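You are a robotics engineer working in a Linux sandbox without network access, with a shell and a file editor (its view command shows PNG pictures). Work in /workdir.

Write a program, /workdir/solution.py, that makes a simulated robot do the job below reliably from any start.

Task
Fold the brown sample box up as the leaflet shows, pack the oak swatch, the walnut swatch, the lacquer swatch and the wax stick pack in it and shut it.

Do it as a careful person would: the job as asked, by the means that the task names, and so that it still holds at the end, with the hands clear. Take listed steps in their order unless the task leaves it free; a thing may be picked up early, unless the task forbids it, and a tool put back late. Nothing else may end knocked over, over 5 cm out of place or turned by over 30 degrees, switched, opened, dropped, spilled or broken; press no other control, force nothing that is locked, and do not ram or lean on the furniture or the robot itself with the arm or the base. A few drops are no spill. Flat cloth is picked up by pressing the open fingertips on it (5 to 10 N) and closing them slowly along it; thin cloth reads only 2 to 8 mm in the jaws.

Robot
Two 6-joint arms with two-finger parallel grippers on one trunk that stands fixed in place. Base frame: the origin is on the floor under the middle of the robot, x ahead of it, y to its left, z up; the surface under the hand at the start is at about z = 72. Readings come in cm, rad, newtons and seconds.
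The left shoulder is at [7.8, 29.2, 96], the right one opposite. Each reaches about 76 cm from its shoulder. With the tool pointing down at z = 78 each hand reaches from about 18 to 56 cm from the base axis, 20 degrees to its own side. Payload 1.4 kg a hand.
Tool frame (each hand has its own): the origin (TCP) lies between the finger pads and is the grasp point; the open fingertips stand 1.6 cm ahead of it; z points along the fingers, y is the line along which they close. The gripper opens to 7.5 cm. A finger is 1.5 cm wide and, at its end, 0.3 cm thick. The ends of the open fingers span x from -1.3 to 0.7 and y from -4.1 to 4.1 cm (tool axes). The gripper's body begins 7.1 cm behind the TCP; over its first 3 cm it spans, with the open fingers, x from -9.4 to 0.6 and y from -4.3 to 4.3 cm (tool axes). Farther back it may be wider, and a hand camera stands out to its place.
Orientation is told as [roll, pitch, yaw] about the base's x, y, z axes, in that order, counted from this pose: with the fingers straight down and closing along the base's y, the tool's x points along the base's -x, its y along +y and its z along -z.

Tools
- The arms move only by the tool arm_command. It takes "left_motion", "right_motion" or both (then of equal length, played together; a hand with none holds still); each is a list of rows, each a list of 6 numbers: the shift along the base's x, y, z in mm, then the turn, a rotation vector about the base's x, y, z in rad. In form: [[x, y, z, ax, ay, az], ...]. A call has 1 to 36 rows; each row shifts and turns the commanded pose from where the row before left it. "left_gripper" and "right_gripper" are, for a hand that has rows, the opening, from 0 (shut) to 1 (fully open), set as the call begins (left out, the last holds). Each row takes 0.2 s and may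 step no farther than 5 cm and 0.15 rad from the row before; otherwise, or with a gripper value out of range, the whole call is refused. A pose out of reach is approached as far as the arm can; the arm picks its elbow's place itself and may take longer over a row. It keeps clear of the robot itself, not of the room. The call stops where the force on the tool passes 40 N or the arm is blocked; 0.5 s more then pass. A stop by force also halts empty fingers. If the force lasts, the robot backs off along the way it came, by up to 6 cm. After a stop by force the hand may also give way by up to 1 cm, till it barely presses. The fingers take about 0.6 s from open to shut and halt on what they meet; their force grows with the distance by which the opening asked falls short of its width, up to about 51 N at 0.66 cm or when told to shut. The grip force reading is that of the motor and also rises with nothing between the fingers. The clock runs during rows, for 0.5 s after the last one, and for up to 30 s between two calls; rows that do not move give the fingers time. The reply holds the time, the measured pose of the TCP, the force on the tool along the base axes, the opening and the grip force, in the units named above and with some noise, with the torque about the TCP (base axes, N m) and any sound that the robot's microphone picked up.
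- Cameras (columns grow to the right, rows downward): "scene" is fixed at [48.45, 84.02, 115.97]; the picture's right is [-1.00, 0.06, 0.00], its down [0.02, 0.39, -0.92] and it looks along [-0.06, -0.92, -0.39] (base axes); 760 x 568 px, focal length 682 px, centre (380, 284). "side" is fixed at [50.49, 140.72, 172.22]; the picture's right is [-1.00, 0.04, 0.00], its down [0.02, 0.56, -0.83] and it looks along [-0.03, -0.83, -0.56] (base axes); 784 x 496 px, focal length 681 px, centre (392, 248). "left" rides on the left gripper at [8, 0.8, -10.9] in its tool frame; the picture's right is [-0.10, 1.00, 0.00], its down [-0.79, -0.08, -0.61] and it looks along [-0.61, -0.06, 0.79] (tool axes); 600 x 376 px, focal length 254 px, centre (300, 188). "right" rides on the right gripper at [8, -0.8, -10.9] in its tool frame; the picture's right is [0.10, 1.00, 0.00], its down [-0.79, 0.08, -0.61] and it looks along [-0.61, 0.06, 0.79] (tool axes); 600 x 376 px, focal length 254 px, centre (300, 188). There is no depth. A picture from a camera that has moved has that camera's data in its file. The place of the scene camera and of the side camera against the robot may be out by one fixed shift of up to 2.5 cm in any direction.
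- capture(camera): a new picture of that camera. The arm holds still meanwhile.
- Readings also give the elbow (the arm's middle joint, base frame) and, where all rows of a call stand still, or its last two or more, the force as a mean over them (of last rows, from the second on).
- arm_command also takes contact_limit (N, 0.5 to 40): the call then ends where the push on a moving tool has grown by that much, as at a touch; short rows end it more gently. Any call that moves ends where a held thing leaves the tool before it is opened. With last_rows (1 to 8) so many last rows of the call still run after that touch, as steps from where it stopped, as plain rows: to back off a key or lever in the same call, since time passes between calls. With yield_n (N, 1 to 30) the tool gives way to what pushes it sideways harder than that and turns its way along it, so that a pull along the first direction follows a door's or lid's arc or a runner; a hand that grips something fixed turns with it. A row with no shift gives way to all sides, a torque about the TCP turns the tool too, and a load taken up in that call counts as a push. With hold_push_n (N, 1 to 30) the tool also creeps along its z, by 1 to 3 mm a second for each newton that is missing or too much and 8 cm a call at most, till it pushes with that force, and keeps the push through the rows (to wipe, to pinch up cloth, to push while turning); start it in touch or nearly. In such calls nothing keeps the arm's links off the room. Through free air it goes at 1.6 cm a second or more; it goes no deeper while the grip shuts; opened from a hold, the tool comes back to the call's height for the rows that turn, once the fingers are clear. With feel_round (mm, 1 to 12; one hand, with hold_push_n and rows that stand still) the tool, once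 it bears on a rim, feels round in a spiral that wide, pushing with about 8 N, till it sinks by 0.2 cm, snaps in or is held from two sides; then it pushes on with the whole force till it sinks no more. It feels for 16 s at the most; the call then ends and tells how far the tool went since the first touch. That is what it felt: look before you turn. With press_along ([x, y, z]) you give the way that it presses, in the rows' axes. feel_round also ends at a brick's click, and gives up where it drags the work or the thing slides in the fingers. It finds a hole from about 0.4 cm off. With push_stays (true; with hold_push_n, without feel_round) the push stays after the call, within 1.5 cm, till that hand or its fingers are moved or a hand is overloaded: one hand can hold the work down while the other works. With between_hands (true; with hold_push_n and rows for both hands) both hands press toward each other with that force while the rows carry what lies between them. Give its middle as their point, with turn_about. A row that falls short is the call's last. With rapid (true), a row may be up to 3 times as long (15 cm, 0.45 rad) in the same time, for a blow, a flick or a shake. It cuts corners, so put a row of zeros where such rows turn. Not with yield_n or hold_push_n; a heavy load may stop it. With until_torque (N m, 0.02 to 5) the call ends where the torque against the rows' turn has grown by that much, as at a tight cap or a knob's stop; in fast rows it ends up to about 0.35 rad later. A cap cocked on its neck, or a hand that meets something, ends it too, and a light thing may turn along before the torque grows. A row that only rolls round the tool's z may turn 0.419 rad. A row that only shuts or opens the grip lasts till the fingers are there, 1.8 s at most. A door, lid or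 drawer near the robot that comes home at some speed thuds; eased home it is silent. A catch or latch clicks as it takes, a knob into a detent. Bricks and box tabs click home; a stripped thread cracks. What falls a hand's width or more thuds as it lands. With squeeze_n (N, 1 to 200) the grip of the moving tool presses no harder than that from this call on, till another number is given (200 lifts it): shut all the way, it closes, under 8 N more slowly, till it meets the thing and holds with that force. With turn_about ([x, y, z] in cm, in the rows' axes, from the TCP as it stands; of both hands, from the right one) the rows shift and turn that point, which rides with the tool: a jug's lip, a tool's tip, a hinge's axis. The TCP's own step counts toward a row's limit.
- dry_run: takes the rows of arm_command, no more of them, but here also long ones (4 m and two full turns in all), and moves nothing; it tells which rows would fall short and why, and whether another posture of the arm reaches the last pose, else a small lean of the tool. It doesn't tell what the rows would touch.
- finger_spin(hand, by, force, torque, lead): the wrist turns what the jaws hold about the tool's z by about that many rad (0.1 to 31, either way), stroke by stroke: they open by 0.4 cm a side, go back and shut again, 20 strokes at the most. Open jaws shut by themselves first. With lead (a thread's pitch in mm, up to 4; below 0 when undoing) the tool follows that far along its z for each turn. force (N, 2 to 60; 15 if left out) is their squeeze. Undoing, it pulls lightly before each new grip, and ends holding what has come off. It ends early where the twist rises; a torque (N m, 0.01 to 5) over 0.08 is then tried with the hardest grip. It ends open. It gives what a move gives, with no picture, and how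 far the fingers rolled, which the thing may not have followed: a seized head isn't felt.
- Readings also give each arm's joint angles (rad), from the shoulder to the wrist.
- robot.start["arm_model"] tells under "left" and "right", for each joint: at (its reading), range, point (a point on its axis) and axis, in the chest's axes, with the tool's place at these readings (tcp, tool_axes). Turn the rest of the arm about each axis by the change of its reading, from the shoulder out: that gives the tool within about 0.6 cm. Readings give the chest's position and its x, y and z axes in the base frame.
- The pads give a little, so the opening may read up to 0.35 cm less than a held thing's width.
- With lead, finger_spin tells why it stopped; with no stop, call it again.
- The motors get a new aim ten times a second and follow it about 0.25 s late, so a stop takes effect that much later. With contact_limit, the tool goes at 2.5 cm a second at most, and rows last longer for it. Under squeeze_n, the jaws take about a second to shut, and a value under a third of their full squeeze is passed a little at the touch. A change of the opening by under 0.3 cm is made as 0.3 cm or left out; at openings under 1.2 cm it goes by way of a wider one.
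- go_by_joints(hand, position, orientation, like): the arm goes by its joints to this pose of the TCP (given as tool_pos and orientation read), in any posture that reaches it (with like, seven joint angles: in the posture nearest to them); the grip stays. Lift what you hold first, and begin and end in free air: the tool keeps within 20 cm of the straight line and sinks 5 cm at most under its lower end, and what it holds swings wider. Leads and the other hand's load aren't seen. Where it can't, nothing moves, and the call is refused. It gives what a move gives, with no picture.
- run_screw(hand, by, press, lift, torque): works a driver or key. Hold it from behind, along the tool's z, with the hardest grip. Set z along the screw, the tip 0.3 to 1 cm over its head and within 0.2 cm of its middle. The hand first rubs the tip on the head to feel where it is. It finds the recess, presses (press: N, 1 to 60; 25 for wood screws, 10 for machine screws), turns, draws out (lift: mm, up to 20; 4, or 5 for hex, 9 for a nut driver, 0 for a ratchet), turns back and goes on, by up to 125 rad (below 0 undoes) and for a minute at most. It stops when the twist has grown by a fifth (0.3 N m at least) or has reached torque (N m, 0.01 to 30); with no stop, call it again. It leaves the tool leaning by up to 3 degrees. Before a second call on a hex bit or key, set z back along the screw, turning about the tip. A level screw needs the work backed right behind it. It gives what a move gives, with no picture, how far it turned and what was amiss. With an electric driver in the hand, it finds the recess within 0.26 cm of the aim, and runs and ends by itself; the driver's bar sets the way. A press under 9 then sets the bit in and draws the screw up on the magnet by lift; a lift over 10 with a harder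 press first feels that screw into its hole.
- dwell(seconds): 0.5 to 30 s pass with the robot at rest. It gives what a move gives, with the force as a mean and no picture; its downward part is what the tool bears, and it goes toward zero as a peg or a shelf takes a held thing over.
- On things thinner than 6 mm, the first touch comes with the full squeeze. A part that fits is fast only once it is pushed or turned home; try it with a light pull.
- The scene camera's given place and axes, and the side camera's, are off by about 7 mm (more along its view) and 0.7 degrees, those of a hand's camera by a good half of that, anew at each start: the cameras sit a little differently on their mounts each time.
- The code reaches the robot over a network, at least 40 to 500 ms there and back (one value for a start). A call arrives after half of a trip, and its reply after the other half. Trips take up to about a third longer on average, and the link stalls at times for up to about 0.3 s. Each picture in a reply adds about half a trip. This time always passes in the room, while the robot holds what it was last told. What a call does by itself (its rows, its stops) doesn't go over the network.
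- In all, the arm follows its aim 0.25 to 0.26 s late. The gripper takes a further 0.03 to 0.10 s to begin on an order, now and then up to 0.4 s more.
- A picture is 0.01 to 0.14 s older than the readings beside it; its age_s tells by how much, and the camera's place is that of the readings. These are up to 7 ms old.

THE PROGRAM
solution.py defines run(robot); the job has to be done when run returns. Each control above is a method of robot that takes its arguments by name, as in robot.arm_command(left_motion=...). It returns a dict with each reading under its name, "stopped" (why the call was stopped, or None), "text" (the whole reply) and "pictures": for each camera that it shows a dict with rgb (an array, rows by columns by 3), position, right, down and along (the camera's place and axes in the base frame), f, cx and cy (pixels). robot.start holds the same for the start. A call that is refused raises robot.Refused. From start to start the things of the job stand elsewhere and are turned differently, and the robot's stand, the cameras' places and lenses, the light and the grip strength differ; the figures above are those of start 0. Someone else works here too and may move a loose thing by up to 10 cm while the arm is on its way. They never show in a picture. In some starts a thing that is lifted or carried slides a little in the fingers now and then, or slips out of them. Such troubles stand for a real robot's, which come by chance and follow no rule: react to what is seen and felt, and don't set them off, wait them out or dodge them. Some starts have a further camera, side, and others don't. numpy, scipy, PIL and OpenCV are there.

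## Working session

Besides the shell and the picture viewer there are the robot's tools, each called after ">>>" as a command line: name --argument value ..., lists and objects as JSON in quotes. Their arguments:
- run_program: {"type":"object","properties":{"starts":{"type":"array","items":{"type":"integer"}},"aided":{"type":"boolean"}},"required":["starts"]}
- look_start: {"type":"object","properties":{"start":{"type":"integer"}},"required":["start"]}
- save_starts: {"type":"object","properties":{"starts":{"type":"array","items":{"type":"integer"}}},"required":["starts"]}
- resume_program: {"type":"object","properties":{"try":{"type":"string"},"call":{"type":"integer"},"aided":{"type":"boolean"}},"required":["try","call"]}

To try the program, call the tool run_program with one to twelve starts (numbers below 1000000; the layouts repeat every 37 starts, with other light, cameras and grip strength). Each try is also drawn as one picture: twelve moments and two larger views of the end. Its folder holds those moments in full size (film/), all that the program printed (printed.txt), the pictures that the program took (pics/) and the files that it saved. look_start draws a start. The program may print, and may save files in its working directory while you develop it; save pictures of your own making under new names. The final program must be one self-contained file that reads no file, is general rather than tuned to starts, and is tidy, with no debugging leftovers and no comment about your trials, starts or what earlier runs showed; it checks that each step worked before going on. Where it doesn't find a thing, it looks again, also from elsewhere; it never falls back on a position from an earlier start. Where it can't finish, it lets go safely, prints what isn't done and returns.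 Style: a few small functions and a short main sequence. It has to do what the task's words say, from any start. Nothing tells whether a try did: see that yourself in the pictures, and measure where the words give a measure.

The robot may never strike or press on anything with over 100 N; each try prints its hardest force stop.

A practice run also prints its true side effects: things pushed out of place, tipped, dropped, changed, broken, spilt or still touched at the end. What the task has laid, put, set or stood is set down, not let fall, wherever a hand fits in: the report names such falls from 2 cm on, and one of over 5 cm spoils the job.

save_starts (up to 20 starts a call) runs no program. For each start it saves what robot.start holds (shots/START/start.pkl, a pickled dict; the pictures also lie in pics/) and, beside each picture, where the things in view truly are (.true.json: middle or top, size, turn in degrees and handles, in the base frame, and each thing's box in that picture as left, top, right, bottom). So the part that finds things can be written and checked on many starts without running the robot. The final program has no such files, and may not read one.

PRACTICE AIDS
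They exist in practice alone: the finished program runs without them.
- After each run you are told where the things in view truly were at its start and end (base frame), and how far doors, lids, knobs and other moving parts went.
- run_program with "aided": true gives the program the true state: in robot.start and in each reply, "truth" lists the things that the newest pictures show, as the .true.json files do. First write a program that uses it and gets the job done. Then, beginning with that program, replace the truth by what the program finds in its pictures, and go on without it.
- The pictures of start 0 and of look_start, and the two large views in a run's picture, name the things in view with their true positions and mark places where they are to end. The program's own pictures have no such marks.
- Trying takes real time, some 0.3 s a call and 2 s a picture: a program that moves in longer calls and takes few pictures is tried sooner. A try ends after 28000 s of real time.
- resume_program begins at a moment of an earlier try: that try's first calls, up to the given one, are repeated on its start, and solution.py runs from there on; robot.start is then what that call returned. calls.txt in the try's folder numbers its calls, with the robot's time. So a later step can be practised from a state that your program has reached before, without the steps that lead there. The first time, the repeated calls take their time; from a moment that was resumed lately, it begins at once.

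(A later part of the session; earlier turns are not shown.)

```bash
cd /workdir && sed -n 1,260p src/f_fold.py
```

```text
# ---- Ways to work on the card ----

LOW = 42
SQUARE = {"sideR": 92, "sideL": 92}
WORK_PLACES = [((x, y), yaw) for x, y, yaw in product((34, 37, 40), (-9, -13, -17, -21), range(-150, -221, -10))
               if x < 34 + (-142 - yaw) / 3]
STATIONS = (((38, -14), -158), ((36, -9), -172), ((40, -11), -213), ((39, -13), -178))
UPRIGHT = (90, 75, 105, 60, 120, 48, 132)
HOLDING_LEANS = ((12, 0), (26, 0), (30, 35), (30, -35), (38, 0), (24, 65), (36, 45))
TILTS = (0, 15, -15, 30, -30, 42, -42, 52, -52)


def arrange(cell, plans, what):
    """Plan a step, by the first of the ways to plan it that works out; if need be, slide the box to where it does."""
    for attempt, plan in product(range(3), plans):
        found, here = plan(), (cell.origin, cell.turn, cell.margin)
        if found:
            return found
        for spot, yaw in sorted(WORK_PLACES, key=lambda place: np.linalg.norm(place[0] - cell.origin[:2]) + abs(wrap(place[1] - cell.yaw)) / 4):
            cell.origin, cell.turn, cell.margin = vec(*spot, here[0][2]), turn_z(yaw), 0.1
            found = plan()
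            cell.origin, cell.turn, cell.margin = here
            if found:
                note("--- arrange", what, spot, yaw)  # dev
                steer(cell, spot, yaw)
                found = plan()
                break
        if found:
            return found
    raise Failed(f"the hands cannot reach the {what}")


class Flap:
    """A panel's hinge as it lies now: a point on it, the way out when flat, the way up, and the way along."""

    def __init__(self, angles, name):
        turn, shift = panel_frames({**angles, name: 0})[name]
        _, point, out, outline = PANELS[name]
        self.point, self.out, self.up = turn @ point + shift, turn @ out, turn @ Z
        self.along = turn @ np.abs(np.cross(Z, out))
        self.length = ((outline - point[:2]) @ out[:2]).max()
        self.upright = abs(self.along[2]) > 0.5
        self.along *= np.sign(self.along[2]) if self.upright else 1
        self.now = angles[name]
        self.low = self.now < LOW and not self.upright and self.point[2] < 1
        self.taken = float(np.clip(self.now + 33, 48, 62)) if self.low else self.now

    def way(self, angle):
        return np.cos(np.radians(angle)) * self.out + np.sin(np.radians(angle)) * self.up

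    def at(self, angle, radius, along=0.0, inward=0.0):
        return self.point + radius * self.way(angle) + along * self.along + inward * self.way(angle + 90)

    def angle(self, point):
        return np.degrees(np.arctan2((point - self.point) @ self.up, (point - self.point) @ self.out))

    def axes(self, angle, tilt, side):
        """Tool axes in the flap's plane, tilted along the hinge; side tells toward which end the camera looks."""
        cos, sin, way = np.cos(np.radians(tilt)), np.sin(np.radians(tilt)), self.way(angle)
        return tool_axes(cos * way + sin * self.along, side * (cos * self.along - sin * way))

    def grip(self, angle, along, tilt, side):
        """The pose that holds the flap by its faces."""
        return self.at(angle, 0.62 * self.length, along), self.axes(angle, tilt, side)

    def grips(self, angles, *how):
        tip, axes = self.grip(0, *how)
        turns = Rotation.from_rotvec(np.outer(angles, np.cross(self.out, self.up)), degrees=True).as_matrix()
        return list(zip(turns @ (tip - self.point) + self.point, turns @ axes))


def finger_pose(tip, axes, width, toward):
    """The pose that puts the fingertip on that side at a place."""
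    return tip - width / 2 * axes[:, 1] * np.sign(axes[:, 1] @ toward), axes


def resting(most):
    """The angle to which a crease springs back after it was held for a while."""
    return 0.59 * most


def pinch_path(hand, flap, along, side):
    """Poses that roll the open hand about its inner fingertip, which presses on the card next to a flap."""
    pivot, span = flap.at(0, flap.length - 6.9, along, CARD / 2), 6.9
    path = [finger_pose(pivot + lift * Z, flap.axes(86.5, 0, side), span + 0.9, -flap.out) for lift in (1.2, -0.3)]
    for lean, slack in ((-3.5, 0.9), (-3.5, 0.2), (-1, 0.1), (6, 0), (15, -0.3), (24, -0.8), (31, -1.5), (37, -1.9)):
        pose = finger_pose(pivot, flap.axes(90 + lean, 0, side), span + slack, -flap.out)
        path.append(hand.pushing(pose, -30 * Z, pivot - pose[0]) if hand.reaches([pose]) else pose)
    return path[:hand.follows(path)]


def plan_pinch(cell, name, places):
    flap = Flap(cell.angles, name)
    length, way = max(((len(pinch_path(way[0], flap, *way[1:])), way) for way in product((cell.right, cell.left), places, (1, -1))),
                      key=lambda pair: pair[0])
    return way if length >= 9 else None


def pinch_lift(cell, name, places):
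    """Crease a flat flap so that its edge stays off the table."""
    flap = Flap(cell.angles, name)
    hand, along, side = arrange(cell, [partial(plan_pinch, cell, name, places)], name)
    note("--- pinch", name, hand.name, along, side)  # dev
    cell.other(hand).park()
    tip, axes = pinch_path(hand, flap, along, side)[0]
    hand.travel((tip + 5 * Z, axes), 7.5)
    hand.look(slid=0.4, **{name: 4})
    path = pinch_path(hand, flap, along, side)
    hand.move(path[:1])
    hand.trim()
    hand.move(path[1:3], step=1.2, settle=1)
    with suppress(Failed):
        hand.move(path[3:4], 0, squeeze_n=21, settle=5)
        where(hand, "shut", name)  # dev
        hand.move(path[4:], turn=0.06, settle=1)
    where(hand, "rolled", name)  # dev
    if hand.width > 3:
        cell.wait(20)
        where(hand, "held", name)  # dev
    hand.move([hand.pushing(hand.pose, -8 * Z)], 7.5, settle=1)
    hand.move([(tip + 0.5 * Z - 0.5 * flap.out, flap.axes(105, 0, side)), (tip + 5 * Z, axes)])
    cell.angles[name] = max(cell.angles[name], 25 if flap.length < 4.2 else 19)
    hand.look(slid=1.2, **{name: 10})


def holding_path(hand, spot, lean, swing, turn, press=20):
    toward = turn_z(swing) @ hand.toward_shoulder(spot)
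    pose = spot, tool_axes(leaning(toward, lean), turn_z(turn) @ toward)
    return [(spot + 7 * Z, pose[1]), (spot + 1.2 * Z, pose[1]), pose, hand.pushing(pose, -press * Z) if press and hand.reaches([pose], 0) else pose]


def hold_beside(holder, spots, room):
    """A way to press on the card at one of the spots, clear of the room that the other arm takes."""
    card, best = card_points(holder.cell.angles), (1.8, None)
    room = room[np.unique(np.round(room / 1.2), axis=0, return_index=True)[1]]
    for (lean, swing), spot, turn in product(HOLDING_LEANS, spots, (0, 45, -45, 85, -85)):
        hold = vec(*spot, CARD), lean, swing, turn
        pose = holding_path(holder, *hold, 0)[2]
        if gap(holder.room([pose], 0), room) > best[0] and not hand_meets(pose, 0, card[card[:, 2] > 0.8], 0.6):
            path = holding_path(holder, *hold)
            clear = holder.reaches(path, 0) and gap(holder.room(path[2:], 0), room)
            if clear > 3:
                return hold
            best = (clear, hold) if clear > best[0] else best
    return best[1]


def hold_down(holder, hold):
    holder.cell.other(holder).park()
    holder.travel(holding_path(holder, *hold)[0], 0)
    holder.look(slid=0.3)
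    holder.move(holding_path(holder, *hold)[1:], step=1.5, settle=1)
    where(holder, "holding", "-")  # dev


def approach(flap, along, tilt, side):
    """Poses that bring the fingers, 3 cm open, round a flap's edge; under a low flap, one slides along the table."""
    tip, axes = flap.grip(flap.taken, along, tilt, side)
    if not flap.low:
        return [(tip - back * axes[:, 2], axes) for back in (5.5, 3, 0)]
    edge, low = flap.at(flap.now, flap.length, along), 0.2 + 0.45 * abs(np.sin(np.radians(tilt)))
    under = edge - flap.way(flap.taken) * (edge[2] - low) / flap.way(flap.taken)[2]
    outside = edge + 0.7 * flap.out + (low - edge[2]) * Z
    path = [finger_pose(spot, axes, 3, flap.out) for spot in (outside + 4 * Z, outside + 0.6 * Z, outside, under)]
    return path + [(under - 0.3 * Z, axes)]


def rolls(cell, name, least, goal, places, tilts):
    """The ways to turn a flap in one grip, the best first: how far, with which hand, and how."""
    flap, found = Flap(cell.angles, name), []
    angles = np.linspace(flap.taken, goal, 25)
    card = card_points(cell.angles, np.array(NAMES)[CARRIED[name]])
    needed = np.sum([angle < least or resting(angle) < flap.now + 3 for angle in angles])
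    for tilt, along, side in product(tilts, places, (-1, 1)):
        path = flap.grips(angles, along, tilt, side)
        for hand in (cell.right, cell.left):
            count = hand.follows(path, 0.3)
            if count > needed and hand.reaches(approach(flap, along, tilt, side), 3):
                count = next((k for k in range(count) if hand_meets(path[k], 0.3, card)), count)
                if count > needed:
                    score = angles[count - 1] - 12 * (abs(along) > 7) - 0.5 * tilts.index(tilt)
                    found.append((score, angles[count - 1], hand, (along, tilt, side)))
    return [way[1:] for way in sorted(found, key=lambda way: -way[0])]


def take_flap(hand, name, *how, squeeze=200):
    """Grip a flap by its faces. Returns the angle at which it is held."""
    cell = hand.cell
    hand.travel(approach(Flap(cell.angles, name), *how)[0], 3)
    hand.look(slid=0.4, **{name: 4})
    flap = Flap(cell.angles, name)
    path = approach(flap, *how)
    hand.move(path[1:2])
    hand.trim()
    hand.move(path[2:4], step=0.7 if flap.low else 1.2, settle=1)
    where(hand, "around", name)  # dev
    hand.move(path[-1:], 0, squeeze_n=squeeze, settle=5)
    where(hand, "gripped", name)  # dev
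    if hand.width < 0.1:
        raise Failed(f"the fingers missed the {name}")
    return flap.taken


def let_go(hand, slid=1.2, **unsure):
    hand.move([hand.aim], 3, settle=1)
    hand.back_off(5.5)
    hand.look(slid, **unsure)


def plan_roll(cell, name, least, goal, places, tilts, spots):
    flap = Flap(cell.angles, name)
    for limit, hand, how in rolls(cell, name, least, goal, places, tilts)[:6]:
        if not spots:
            return limit, hand, how, None
        path = flap.grips(np.linspace(flap.taken, limit, 8), *how)
        hold = hold_beside(cell.other(hand), spots, hand.room(path + approach(flap, *how)[:1], 3))
        if hold:
            return limit, hand, how, hold


def roll_flap(cell, name, enough, goal, places, tilts=TILTS, spots=()):
    """Grip a flap by its faces and turn it toward the goal; the other hand holds the box at one of the spots, if any."""
    flap = Flap({**cell.angles, **(SQUARE if name[:-1] != "side" else {})}, name)
    limit, hand, how, hold = arrange(cell, [partial(plan_roll, cell, name, least, goal, places, tilts, spots) for least in (enough, 0)], name)
    note("--- roll", name, limit, hand.name, *how, *(hold or ()))  # dev
    hold_down(cell.other(hand), hold) if hold else cell.other(hand).park()
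    try:
        start = take_flap(hand, name, *how)
        path = flap.grips(np.linspace(start, limit, 9), *how)
        hand.move(path if hold else [hand.pushing(pose, -3 * Z) for pose in path], turn=0.07, settle=2)
        where(hand, "rolled", name, PANELS[name][0])  # dev
        cell.wait(5 if flap.upright else 30)
        where(hand, "held", name, PANELS[name][0])  # dev
        rest = cell.angles[name] = resting(limit)
        hand.move(flap.grips(np.linspace(limit, max(rest + 6, start), 5), *how), turn=0.09)
    except Failed:
        let_go(hand, 2.5, **{name: 30})
    else:
        let_go(hand, 0.3 if hold else 1.2, **{name: 12})
    if hold:
        hand.park()
        cell.other(hand).back_off(7)


def pressing_route(flap, goal, along, side):
    """One fingertip stands on the card while the other one lays a raised flap over toward it."""
    pivot = flap.at(0, -min(flap.length + 1.3, 6.8 - flap.length * np.cos(np.radians(flap.now))), along, CARD / 2)
    axes = flap.axes(90 + np.clip((flap.now - 65) / 2, 0, 12), 0, side)
    route = [(finger_pose(pivot + lift * Z, axes, 7.5, -flap.out), 7.5, np.zeros(3)) for lift in (7, 3.5, -0.3)]
    route.append((route[-1][0], 7.5, -12 * Z))
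    for angle in np.linspace(flap.now, goal, 8)[1:]:
        span = flap.at(angle, 0.66 * flap.length, along, -0.3) - pivot
        width = min(np.linalg.norm(span), 7.5)
        axes = flap.axes(90 + np.degrees(np.arcsin(span[2] / width)), 0, side)
        route.append((finger_pose(pivot, axes, width, -flap.out), width, -22 * Z))
    return route


def can_follow(hand, route):
    return all(hand.reaches([pose], width) and hand.reaches([hand.pushing(pose, force)], width) for pose, width, force in route)
```

```bash
cd /workdir && sed -n 261,500p src/f_fold.py
```

```text
def plan_press(cell, name, goal, places):
    flap, card = Flap(cell.angles, name), card_points(cell.angles, np.array(NAMES)[CARRIED[name]])
    for along, hand, side in product(places, (cell.right, cell.left), (1, -1)):
        route = pressing_route(flap, goal, along, side)
        if can_follow(hand, route) and not any(hand_meets(pose, width, card[card[:, 2] > 0.8]) for pose, width, _ in route):
            return hand, (goal, along, side)


def press_flap(cell, name, goal, places):
    """Lay a raised flap far over, so that it springs back to upright."""
    hand, how = arrange(cell, [partial(plan_press, cell, name, goal, places)], name)
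    note("--- press", name, hand.name, *how)  # dev
    cell.other(hand).park()
    hand.travel(*pressing_route(Flap(cell.angles, name), *how)[0][:2])
    hand.look(slid=0.4, **{name: 4})
    route = pressing_route(Flap(cell.angles, name), *how)
    hand.move([route[1][0]])
    hand.trim(0.25)
    follow(hand, route[2:], name, step=1.5, turn=0.08)
    cell.wait(30)
    where(hand, "held", name)  # dev
    follow(hand, [(pose, width, -10 * Z) for pose, width, _ in route[-3:2:-2]], name)
    hand.move([pose for pose, _, _ in route[2::-2]], 7.5)
    cell.angles[name] = resting(goal)
    hand.look(slid=0.8, **{name: 12})


def fold_flap(cell, name, places, rest):
    """Turn a flap that lies on the table past upright until it stays at about this angle by itself."""
    goal, middle = min(rest / resting(1), 178), [along for along in places if abs(along) < 7]
    for attempt in range(10):
        if cell.angles[name] > rest - 6:
            return
        if cell.angles[name] < (19 if attempt < 2 else 11):
            pinch_lift(cell, name, middle)
        elif cell.angles[name] < 55:
            roll_flap(cell, name, 105, min(goal, 155), places)
        else:
            press_flap(cell, name, goal, middle)
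    raise Failed(f"the {name} does not stay up")


def ear_spots(name):
    ear = PANELS[name][1][:2]
    return sorted((spot for spot in product((-5, 0, 5), (-10, -5, 0, 5, 10)) if np.linalg.norm(spot - ear) > 12.5),
                  key=lambda spot: abs(spot[1]) > 7)


def fold_ear(cell, name):
    spots = ear_spots(name)
    for _ in range(4):
        if cell.angles[name] > 70:
            return
        roll_flap(cell, name, 140, 150, (0.0,), UPRIGHT, spots)


def steer(cell, spot, yaw):
    """Slide the box to a place and heading, by a raised side."""
    for _ in range(4):
        shift, swing = (vec(*spot, cell.origin[2]) - cell.origin) @ cell.turn, wrap(yaw - cell.yaw)
        if np.linalg.norm(shift) < 1.5 and abs(swing) < 4:
            return
        shares, best = np.linspace(0, 1, 11), (0, None)
        for tilt, name, hand, along, side in product(TILTS, ("sideR", "sideL"), (cell.right, cell.left), (3, -3, 6, -6), (-1, 1)):
            flap, angle = Flap(cell.angles, name), cell.angles[name]
            if angle > LOW and hand.reaches(approach(flap, along, tilt, side), 3):
                tip, axes = flap.grip(angle, along, tilt, side)
                path = [(turn_z(share * swing) @ tip + share * shift, turn_z(share * swing) @ axes) for share in shares]
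                count = hand.follows(path, 3)
                if count > best[0] and not hand_meets(path[0], 3, card_points(cell.angles, [name])):
                    best = count, hand, name, path[:count], (along, tilt, side)
        if best[0] < 3:
            raise Failed("the box cannot be moved to where both hands reach it")
        count, hand, name, path, how = best
        note("--- steer", name, hand.name, count, *how)  # dev
        cell.other(hand).park()
        take_flap(hand, name, *how)
        slide(hand, shift * shares[count - 1], swing * shares[count - 1])
        where(hand, "steered", name)  # dev
        let_go(hand)


def slide(hand, shift, swing):
    """Shift and turn the box that the hand grips; the pads and the card give way by a few degrees."""
    cell, (tip, axes), give = hand.cell, hand.pose, np.clip(swing, -4, 4)
    hand.move([(turn_z(share * swing) @ tip + share * shift + 0.2 * Z, turn_z(share * (swing + give)) @ axes)
               for share in np.linspace(0.1, 1, 10)], step=1.2, turn=0.05, settle=1)
    hand.trim(0.6, 4)
    turn = turn_z(np.degrees(rotvec(hand.pose[1] @ axes.T)[2]) - give)
    cell.origin, cell.turn = cell.in_base((hand.pose[0] - turn @ tip) * vec(1, 1, 0)), cell.turn @ turn
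    hand.lead = np.zeros(3)
    hand.move([hand.pose], step=1.5)


def follow(hand, route, name, **options):
    """Go along a route of poses, each with its opening and the force that it takes."""
    for pose, width, force in route:
        with suppress(Slipped):
            hand.move([hand.pushing(pose, force)], width, **options)
        where(hand, "route", *name.split())  # dev


def lifting_route(angles, *how):
    """The inner wall, held by its faces, draws the front wall up and lets it down again."""
    route = [(pose, 3, np.zeros(3)) for pose in approach(Flap(angles, "inner"), *how)[:1]]
    for front, bend, pull in ((15, 5, 1), (35, -5, 3), (52, -22, 5), (65, -33, 6), (45, -15, 2), (30, 0, 0)):
        pose = Flap({**angles, "front": front}, "inner").grip(angles["inner"] + bend, *how)
        route.append((pose, 0, pull * Flap(angles, "front").way(front + 90)))
    return route


def hold_during(hand, route, along):
    """If the hand can follow the route: how the other one can hold the box meanwhile, in line with the push."""
    if can_follow(hand, route):
        room = np.concatenate([hand.room([pose, hand.pushing(pose, force)], width) for pose, width, force in route])
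        return hold_beside(hand.cell.other(hand), [(along, 1), (along, 3.5), (along - 2, 4), (along, 5)], room)


def plan_lift(cell):
    for tilt, hand, side in product(TILTS[:7], (cell.left, cell.right), (1, -1)):
        hold = hold_during(hand, lifting_route(cell.angles, 0, tilt, side), 0)
        if hold:
            return hand, (0, tilt, side), hold


def lift_front(cell):
    """Crease the front wall, so that a finger fits under it."""
    hand, how, hold = arrange(cell, [partial(plan_lift, cell)], "front wall")
    note("--- lift front", hand.name, *how, *hold)  # dev
    hold_down(cell.other(hand), hold)
    take_flap(hand, "inner", *how)
    follow(hand, lifting_route(cell.angles, *how)[1:], "front inner", step=0.8)
    cell.angles["front"] = 25
    let_go(hand, 0.3, front=12, inner=12)
    hand.park()
    cell.other(hand).back_off(7)


def closing_route(angles, along, tilt, side):
    """One finger's pad raises the front wall; then the other finger turns the inner wall over the ears and down."""
    flap, route = Flap(angles, "front"), []

    def add(tip, lean, width, force):
        route.append((finger_pose(tip, flap.axes(lean, tilt, side), width, -Y), width, force))

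    for back, up, push in ((7.0, 5, 0), (6.4, 1.6, 0), (6.2, -0.1, 2), (6.0, 0.9, 0), (4.0, 0.8, 0)):
        add(flap.at(0, back, along) + up * Z, 50, 7.2, -push * Z)
    for front, lean, depth, push in ((40, 55, 1.4, 2), (57, 62, 1.7, 3), (70, 56, 1.8, 5), (82, 50, 1.9, 7), (90, 44, 2.0, 8)):
        add(flap.at(front, flap.length, along, -CARD / 2) - depth * flap.way(max(lean, front)), lean, 7.2, push * flap.way(front + 90))
    for lean, width, *force in ((45, 4.5, 7, -2), (58, 3.9, 4, -7), (72, 3.5, 2, -9), (84, 3.0, 0, -9), (90, 2.2, 0, -7)):
        add(flap.at(90, 2.6, along, -CARD / 2), lean, width, vec(0, *force))
    return route


def stroking_route(along, axes):
    return [((vec(along, -7.25, height), axes), width, -push * Z) for height, width, push in ((3.0, 2.3, 0), (1.7, 1.2, 17))]


def topping_route(along, lean, toward, turn):
    """The shut fingertips press on the top of the front wall."""
    spot, axes = vec(along, -7.15, 5.3), tool_axes(leaning(heading(toward), lean), heading(turn))
    return [((spot + lift * Z, axes), 0, vec(0, push / 14, -push)) for lift, push in ((6, 0), (1.3, 0), (0, 8), (0, 28))]


def plan_top(hand, room):
    for lean, along, toward, turn in product((0, 12, 24), (-4.5, -6), (180, 135, 90), (90, 65, 115)):
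        route = topping_route(along, lean, toward, turn)
        if can_follow(hand, route) and gap(hand.room([route[0][0], route[3][0], hand.pushing(*route[3][::2])], 0), room) > 2.5:
            return along, lean, toward, turn


def plan_close(cell):
    for how in ((2, 35, 1), (2, 26, 1), (3, 42, 1), (1, 18, 1)):
        route = closing_route(cell.angles, *how)
        stroke = stroking_route(how[0], route[-1][0][1])
        hold = hold_during(cell.left, route + stroke, how[0])
        top = hold and plan_top(cell.right, cell.left.room([stroke[0][0], cell.left.pushing(*stroke[1][::2])], 2.3))
        if top:
            return how, hold, top


def stroke_down(hand, along, axes):
    """Squeeze the double wall lightly and stroke down it, which draws the inner wall down."""
    high, (low, _, force) = stroking_route(along, axes)
    follow(hand, [high], "front inner top", settle=1)
    hand.move([high[0]], 0, squeeze_n=13, settle=6)
    where(hand, "soft", "front", "inner", "top")  # dev
    hand.move([hand.pushing(low, force)], step=1, settle=2)
    where(hand, "down", "front", "inner", "top")  # dev


def close_front(cell):
    """Raise the front wall, fold the inner wall over the ears and press its tabs into the floor until they click."""
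    how, hold, top = arrange(cell, [partial(plan_close, cell)], "front wall")
    note("--- close front", *how, *hold, *top)  # dev
    hand, helper, clicks = cell.left, cell.right, cell.clicks
    hold_down(helper, hold)
    hand.travel(*closing_route(cell.angles, *how)[0][:2])
    hand.look(inner=4, front=4)
    route = closing_route(cell.angles, *how)
    follow(hand, route[1:3], "front", step=1.2, settle=1)
    hand.feel_table()
    hand.move([route[3][0]])
    hand.trim(0.25)
    follow(hand, route[4:], "front inner top", step=0.9, turn=0.08)
    cell.wait(1)
    if hand.width > 2.7:
        cell.angles.update(front=45, inner=100)
        raise Failed("the inner wall does not go over the ears")
    cell.angles.update(front=90, inner=175)
    stroke_down(hand, how[0], route[-1][0][1])
    helper.back_off(8)
    helper.travel(*topping_route(*top)[0][:2])
    with suppress(Lost):
        helper.look(0.3, inner=6)
    helper.move([topping_route(*top)[1][0]], step=1.5)
    helper.trim()
    follow(helper, topping_route(*top)[2:], "front inner top", step=1, settle=1)
    for _ in range(4):
        if cell.clicks == clicks:
            stroke_down(hand, how[0], route[-1][0][1])
            cell.wait(4)
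    follow(hand, [((hand.pose[0] + 0.5 * Z, route[-1][0][1]), 4, np.zeros(3))], "front inner top", settle=1)
    helper.back_off(6)
    helper.park()
    hand.back_off(7)
    if cell.clicks == clicks:
        cell.angles.update(front=55, inner=110)
        raise Failed("the tabs of the front wall did not click")
    cell.angles["inner"] = 180
    hand.look(1.0)
```

```bash
cd /workdir && cat src/g_lid.py src/h_items.py
```

```text
# ---- The lid ----

RAISING = ((0, 0), (12, 3), (28, 6), (44, 8), (60, 9), (76, 10))


def raising_route(angles, name, along, tilt, side, last_tilt):
    """A wing, held lightly by its faces so that it can pivot there, draws the lid and the back wall up."""
    flap = Flap(angles, name)
    route = [(approach(flap, along, tilt, side)[0], 3, np.zeros(3))]
    for back, lid in RAISING:
        tip = Flap({**angles, "back": back, "lid": lid}, name).at(flap.now, 0.55 * flap.length, along)
        axes = flap.axes(flap.now, tilt + (last_tilt - tilt) * back / RAISING[-1][0], side)
        route.append(((tip, axes), 0, 1.5 * Flap(angles, "back").way(back + 90) * (back > 0)))
    return route


def plan_raise(cell):
    for (tilt, last_tilt), name, hand, along, side in product(
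            ((15, -35), (0, -35), (-15, -42), (30, -35), (-30, -50)), ("wingR", "wingL"), (cell.right, cell.left), (1.5, -0.5), (1, -1)):
        route = raising_route(cell.angles, name, along, tilt, side, last_tilt)
        if can_follow(hand, route) and not any(hand_meets(pose, 3, card_points({**cell.angles, "back": back, "lid": lid}, [name]))
                                               for (pose, _, _), (back, lid) in zip(route[1:], RAISING)):
            hold = hold_beside(cell.other(hand), [(0, -1), (-4, -1), (4, -1)], hand.room([pose for pose, _, _ in route], 3))
            if hold:
                return hand, name, (along, tilt, side, last_tilt), hold


def raise_lid(cell):
    hand, name, how, hold = arrange(cell, [partial(plan_raise, cell)], "lid")
    note("--- raise", hand.name, name, *how, *hold)  # dev
    hold_down(cell.other(hand), hold)
    take_flap(hand, name, *how[:3], squeeze=16)
    route = raising_route(cell.angles, name, *how)
    follow(hand, route[2:], "back lid " + name, step=1.2, turn=0.07)
    cell.wait(30)
    where(hand, "held", "back", "lid", name)  # dev
    hand.move([route[-2][0], route[-3][0]], step=1.2, turn=0.07, settle=1)
    cell.angles.update(back=resting(RAISING[-1][0]), lid=2)
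    let_go(hand, 0.3, back=10, lid=10)
    hand.park()
    cell.other(hand).back_off(7)


def on_lid(back, lid, axes, radius, push=0):
    """The fingertips at the lid's outside; while it still lies back, the fingers' flank is at its far edge."""
    flap = Flap({**dict.fromkeys(HINGES, 0), "back": back}, "lid")
    tip = flap.at(lid, flap.length, 0, -0.4) + 3 * axes[:, 2] if back + lid < 75 else flap.at(lid, radius, 0, -0.4)
    return finger_pose(tip + 0.3 * Y, axes, 0.9, -Y), 0.9, (22 / radius + push) * flap.way(lid + 90)


def shutting_route(angles, lean, toward, turn):
    """The hand goes behind the lid and lays it over until the tuck flap is inside the front wall."""
    axes = tool_axes(leaning(heading(toward), lean), heading(turn))
    route = [on_lid(angles["back"] + (88 - angles["back"]) * share, angles["lid"] + (10 - angles["lid"]) * share, axes, 11.5)
             for share in np.linspace(0, 1, 6)]
    route += [on_lid(89, lid, axes, radius, push) for lid, radius, push in (
        (20, 10, 0), (32, 9, 0), (45, 8.3, 0), (57, 8, 0), (66, 8, 2), (74, 8, 5), (82, 8, 8), (88, 8, 11))]
    tip = route[0][0][0] + 2 * Y
    return [((tip - 7 * axes[:, 2], axes), 0.9, np.zeros(3)), ((tip, axes), 0.9, np.zeros(3))] + route


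def horn_path(axes):
    """The fingers, leaning forward, come down astride the front wall; the back of the inner one is a shoehorn."""
    return [(vec(0, -7.1, 4.0) - back * axes[:, 2], axes) for back in (8, 3.5, 0)]


def plan_shut(cell):
    horns = (tool_axes(leaning(-Y, 28), heading(turn)) for turn in (0, 180))
    horn = next((axes for axes in horns if cell.left.reaches(horn_path(axes), 3.4)), None)
    for how in product((30, 24), (90, 75), (0, -12, 12)):
        route = shutting_route(cell.angles, *how)
        if horn is not None and can_follow(cell.right, route + [(route[-1][0], 0.9, -18 * Z)]):
            return how, horn


def set_horn(hand, axes):
    """Grip the front wall; the opening tells how deep the fingers are."""
    path = horn_path(axes)
    hand.travel(path[0], 3.4)
    hand.look(0.4, back=6)
    hand.move(path[1:2], step=1.5)
    hand.trim()
    tip = path[2][0]
    for _ in range(3):
        hand.move([(tip, axes)], 3.4, step=1.2, settle=1)
        hand.move([(tip, axes)], 0, squeeze_n=14, settle=6)
        where(hand, "horn", "front")  # dev
        if 1.25 < hand.width < 1.8:
            return
        tip = tip + np.clip((hand.width - 1.5) / 0.47, -0.9, 0.9) * Z
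    raise Failed("the fingers do not sit on the front wall")


def shut_lid(cell):
    how, horn = arrange(cell, [partial(plan_shut, cell)], "lid")
    note("--- shut", *how, horn[:, 2], horn[:, 0])  # dev
    hand, holder = cell.right, cell.left
    hand.park()
    set_horn(holder, horn)
    hand.travel(*shutting_route(cell.angles, *how)[0][:2])
    hand.look(0.3, back=6, lid=6)
    route = shutting_route(cell.angles, *how)
    hand.move([route[1][0]])
    hand.trim(0.3)
    follow(hand, route[2:-2], "back lid tuck", step=1.0, settle=1)
    for width, goal in ((2.4, route[-2]), (3.2, route[-1])):
        holder.move([holder.aim], width, settle=2)
        follow(hand, [goal], "back lid tuck", step=1.0, settle=1)
        if hand.pose[0][2] < 5.8:
            break
    holder.move(horn_path(horn)[1::-1], step=1)
    where(holder, "left off", "back", "lid", "tuck")  # dev
    over, axes = route[-1][0]
    follow(hand, [((over, axes), 0.9, -18 * Z)], "back lid tuck wingR wingL", step=0.8, settle=1)
    cell.wait(30)
    where(hand, "held", "back", "lid", "tuck")  # dev
    cell.angles.update(back=90, lid=90, tuck=88)
    hand.move([(over, axes), (over - 10 * axes[:, 2], axes)], step=1)
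    where(hand, "off", "back", "lid", "tuck")  # dev
    hand.look(1, lid=10, back=4)
# ---- The items ----
# A grip is (turn from the item's x axis toward which the hand leans, lean, camera side, shift toward the near end).

GRIPS = [(turn, lean, side, 0) for lean, side in ((12, 1), (22, 1), (0, 1), (30, 1), (36, 1), (42, 1), (12, -1), (22, -1))
         for turn in (90, 270, 0, 180)]
FAR_GRIPS = [(turn + sign * skew, lean, 1, short) for lean, skew, short in (
    (46, 0, 1.2), (46, 14, 1.2), (48, 0, 2.1), (48, 26, 0.8), (51, 0, 2.3), (51, 14, 1.8), (53, 0, 2.6), (53, 16, 2.3))
    for turn in (90, 270, 0, 180) for sign in ((1, -1) if skew else (1,))]
PLACES_IN_BOX = [vec(x, y, CARD) for y in (3.3, -2.6) for x in (-3.2, 3.2)]


def gripping(place, grip, lift=0.0):
    """The pose that holds an item which lies at this place, or this far above it."""
    (spot, yaw), (turn, lean, side, short) = place, grip
    toward = heading(yaw + turn)
    height = 0.35 + lean / 120 + max(lean - 48, 0) / 9
    return spot + (height + lift) * Z + (short - lean / 60) * toward, tool_axes(leaning(toward, lean), side * toward)


def held_width(name, grip):
    return ITEMS[name][abs(wrap(grip[0], 180)) < 45]


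def item_points(name, place):
    return np.mgrid[-0.5:0.51:0.125, -0.5:0.51:0.125, 0.5:1.1:0.5].reshape(3, -1).T * ITEMS[name] @ turn_z(place[1]).T + place[0]


def can_work_at(hand, place, grip, width, solid):
    path = [gripping(place, grip, lift) for lift in (0, 3, 7)]
    return hand.reaches(path, width) and not any(hand_meets(pose, width, solid, 0.2 if grip[1] < 48 else -0.2) for pose in path)


def plan_carry(cell, name, goals, grips=GRIPS):
    """A hand, a grip and one of the goals (lists of places, the best first) that suit both ends of the way."""
    solid = np.concatenate([card_points(cell.angles, ["floor"])] + [item_points(*packed) for packed in cell.packed.items()]
                           + [item_points(other, cell.item(other)) for other in cell.items if other != name])
    solid = solid[solid[:, 2] > 0.6]
    with cell.table.ignoring_items():
        ways = [(hand, grip) for grip, hand in product(grips, (cell.left, cell.right)) if can_work_at(hand, cell.item(name), grip, 7.5, solid)]
        for goal, (hand, grip) in product(goals, ways):
            for spot, toward in goal:
                if can_work_at(hand, (spot, toward - grip[0]), grip, held_width(name, grip) + 1.1 if spot[2] > 0.1 else 7.5, solid):
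                    return hand, grip, (spot, toward - grip[0])


def sight_item(hand, name, reach):
    """Look for an item near where it was. Returns its place, with the height that the hand's readings give it."""
    cell = hand.cell
    spot, yaw = cell.item(name)
    found = find_item([hand.view()], cell.angles, name, spot, reach, 0.5)
    note("  sight", cell.robot.n, name, found and (found[0] - spot).round(1), found and wrap(found[1] - yaw, 180))  # dev
    if not found:
        raise Lost(f"the {name} is not where it was")
    found = found[0], yaw + wrap(found[1] - yaw, 180)
    cell.note_item(name, found)
    if np.linalg.norm((found[0] - spot)[:2]) > 3.5 or abs(found[1] - yaw) > 15:
        raise Moved(f"the {name} was moved")
    return found


def close_in(hand, name, pose_at, width):
    """Bring the hand near its pose at an item, looking twice on the way. Returns the item's place."""
    def backed(place, back, up):
        tip, axes = pose_at(place)
        return tip - back * axes[:, 2] + up * Z, axes

    hand.travel(backed(hand.cell.item(name), 4.5, 3), width)
    spot, yaw = sight_item(hand, name, 14)
    hand.move([backed((spot * vec(1, 1, 0.6), yaw), 2, 1.8)], step=1.5)
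    hand.trim(0.3)
    spot, yaw = sight_item(hand, name, 6)
    return spot * vec(1, 1, 0.8), yaw


def pick_up(hand, name, grip):
    place = close_in(hand, name, partial(gripping, grip=grip), 7.5)
    with suppress(FellShort):
        hand.move([gripping(place, grip, 1.8)], step=0.8)
        hand.trim(0.2)
    with suppress(FellShort):
        hand.move([gripping(place, grip, -0.1)], step=0.5, settle=1)
    hand.move([hand.aim], 0, squeeze_n=11, settle=7)
    where(hand, "picked", "-")  # dev
    note("  miss", hand.pose[0] - gripping(place, grip)[0], hand.reading("joint angles")[3])  # dev
    if not -0.55 < hand.width - held_width(name, grip) < 0.35 + abs(wrap(grip[0], 90)) / 16:
        raise Failed(f"the fingers missed the {name}")
    hand.cell.note_item(name, None)
    tip, axes = gripping(place, grip, 4)
    hand.move([(tip - grip[3] * axes[:, 2], axes)], step=1, carrying=True)


def set_down(hand, name, grip, place, into_box):
    """Lower the held item to a place; in the box's back row, slide it on toward the back to make room."""
    width = held_width(name, grip)
    hand.travel(gripping(place, grip, 7 if into_box else 4), load=True)
    if into_box:
        with suppress(Lost):
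            hand.look(0.3)
        for lift in (5.5, 2.8):
            hand.move([gripping(place, grip, lift)], step=0.8, carrying=True)
            hand.trim(0.25)
        hand.move([gripping(place, grip, 0.6)], step=0.5, settle=1, carrying=True)
        place = place[0] + 1.3 * Y * (place[0][1] > 0), place[1]
    hand.move([gripping(place, grip, 0.6), gripping(place, grip, -0.5)], step=0.4, settle=1, carrying=True)
    where(hand, "set", "-")  # dev
    if hand.width < width - 0.8:
        raise Slipped(f"the {name} left the fingers")
    hand.move([gripping(place, grip, -0.1)], width + 1.1 if into_box else 7.5, settle=2, squeeze_n=200)
    if into_box:
        hand.cell.packed[name] = place[0] - 0.3 * Y * (place[0][1] > 0), place[1]
    else:
        hand.cell.note_item(name, place)
    tip, axes = hand.aim
    hand.move([(tip + 2.5 * Z - 0.8 * Y * into_box, axes), (tip + 7 * Z - 1.3 * Y * into_box, axes)], step=1.2)


def carry(cell, name, way, into_box):
    hand, grip, place = way
    note("--- carry", name, hand.name, *grip, *place)  # dev
    cell.other(hand).park()
    pick_up(hand, name, grip)
    set_down(hand, name, grip, place, into_box)


def plan_pack(cell, name):
    free = [spot for spot in PLACES_IN_BOX if all(np.linalg.norm(spot - other) > 3.5 for other, _ in cell.packed.values())]
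    return plan_carry(cell, name, [[(spot + shift, toward) for shift in (0, 0.3 * Y, -0.3 * X * np.sign(spot[0])) for toward in (-90, 90, 0, 180)] for spot in free])


def spare_spots(cell, name):
    """Places on the table (box frame), near the left hand, that are out of the way of the box and the other items."""
    table, spots = cell.table, Table.GRID[::3, ::3].reshape(-1, 3) + TABLE * Z
    taken = np.concatenate([work_area(cell)] + [[spot] for other, (spot, _) in cell.items.items() if other != name] + [[-99 * Z]])
    room = cdist(spots[:, :2], taken[:, :2]) - np.r_[np.full(len(work_area(cell)), 7), np.full(len(taken) - len(work_area(cell)), 10)]
    good = (room.min(1) > 0) & (table.free[table.cells(spots)] > 5) & (table.clear[table.cells(spots)] > 7) & (spots[:, 0] > 30)
    reach = np.linalg.norm((spots - cell.left.arm.points[0])[:, :2], axis=1)
    order = np.argsort(np.abs(reach - 47) + 0.2 * np.linalg.norm(spots - cell.items[name][0], axis=1))
    return (spots[order[(good & (reach < 62))[order]]] - cell.origin) @ cell.turn


def put_aside(cell, name):
    """Move an item to where it is out of the way and easy to take; a far one is taken by its near end."""
    goals = [[(spot * vec(1, 1, 0), bearing(cell.left.toward_shoulder(spot)))] for spot in spare_spots(cell, name)[:60]]
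    for grips, bend in ((GRIPS, 0.55), (FAR_GRIPS, 0.7), (FAR_GRIPS, 0.5), (FAR_GRIPS, 0.3), (FAR_GRIPS, 0.1)):
        with cell.stretching(bend):
            way = plan_carry(cell, name, goals, grips)
        if way:
            with cell.stretching(0.1):
                return carry(cell, name, way, False)
    raise Failed(f"the {name} is out of reach")


def pack(cell, name):
    if name not in cell.items:
        raise Lost(f"the {name} is not to be seen")
    for _ in range(4):
        way = plan_pack(cell, name)
        if way:
            return carry(cell, name, way, True)
        put_aside(cell, name)
    raise Failed(f"the {name} cannot be brought into the box")


def work_area(cell):
    """Points (base frame) that the card covers now or will cover while it is folded."""
    walls = card_points({**cell.angles, **SQUARE})[::7]
    return np.concatenate([cell.in_base(card_points(cell.angles)[::7])] + [walls @ turn_z(yaw).T + vec(*spot, TABLE) for spot, yaw in STATIONS])
```

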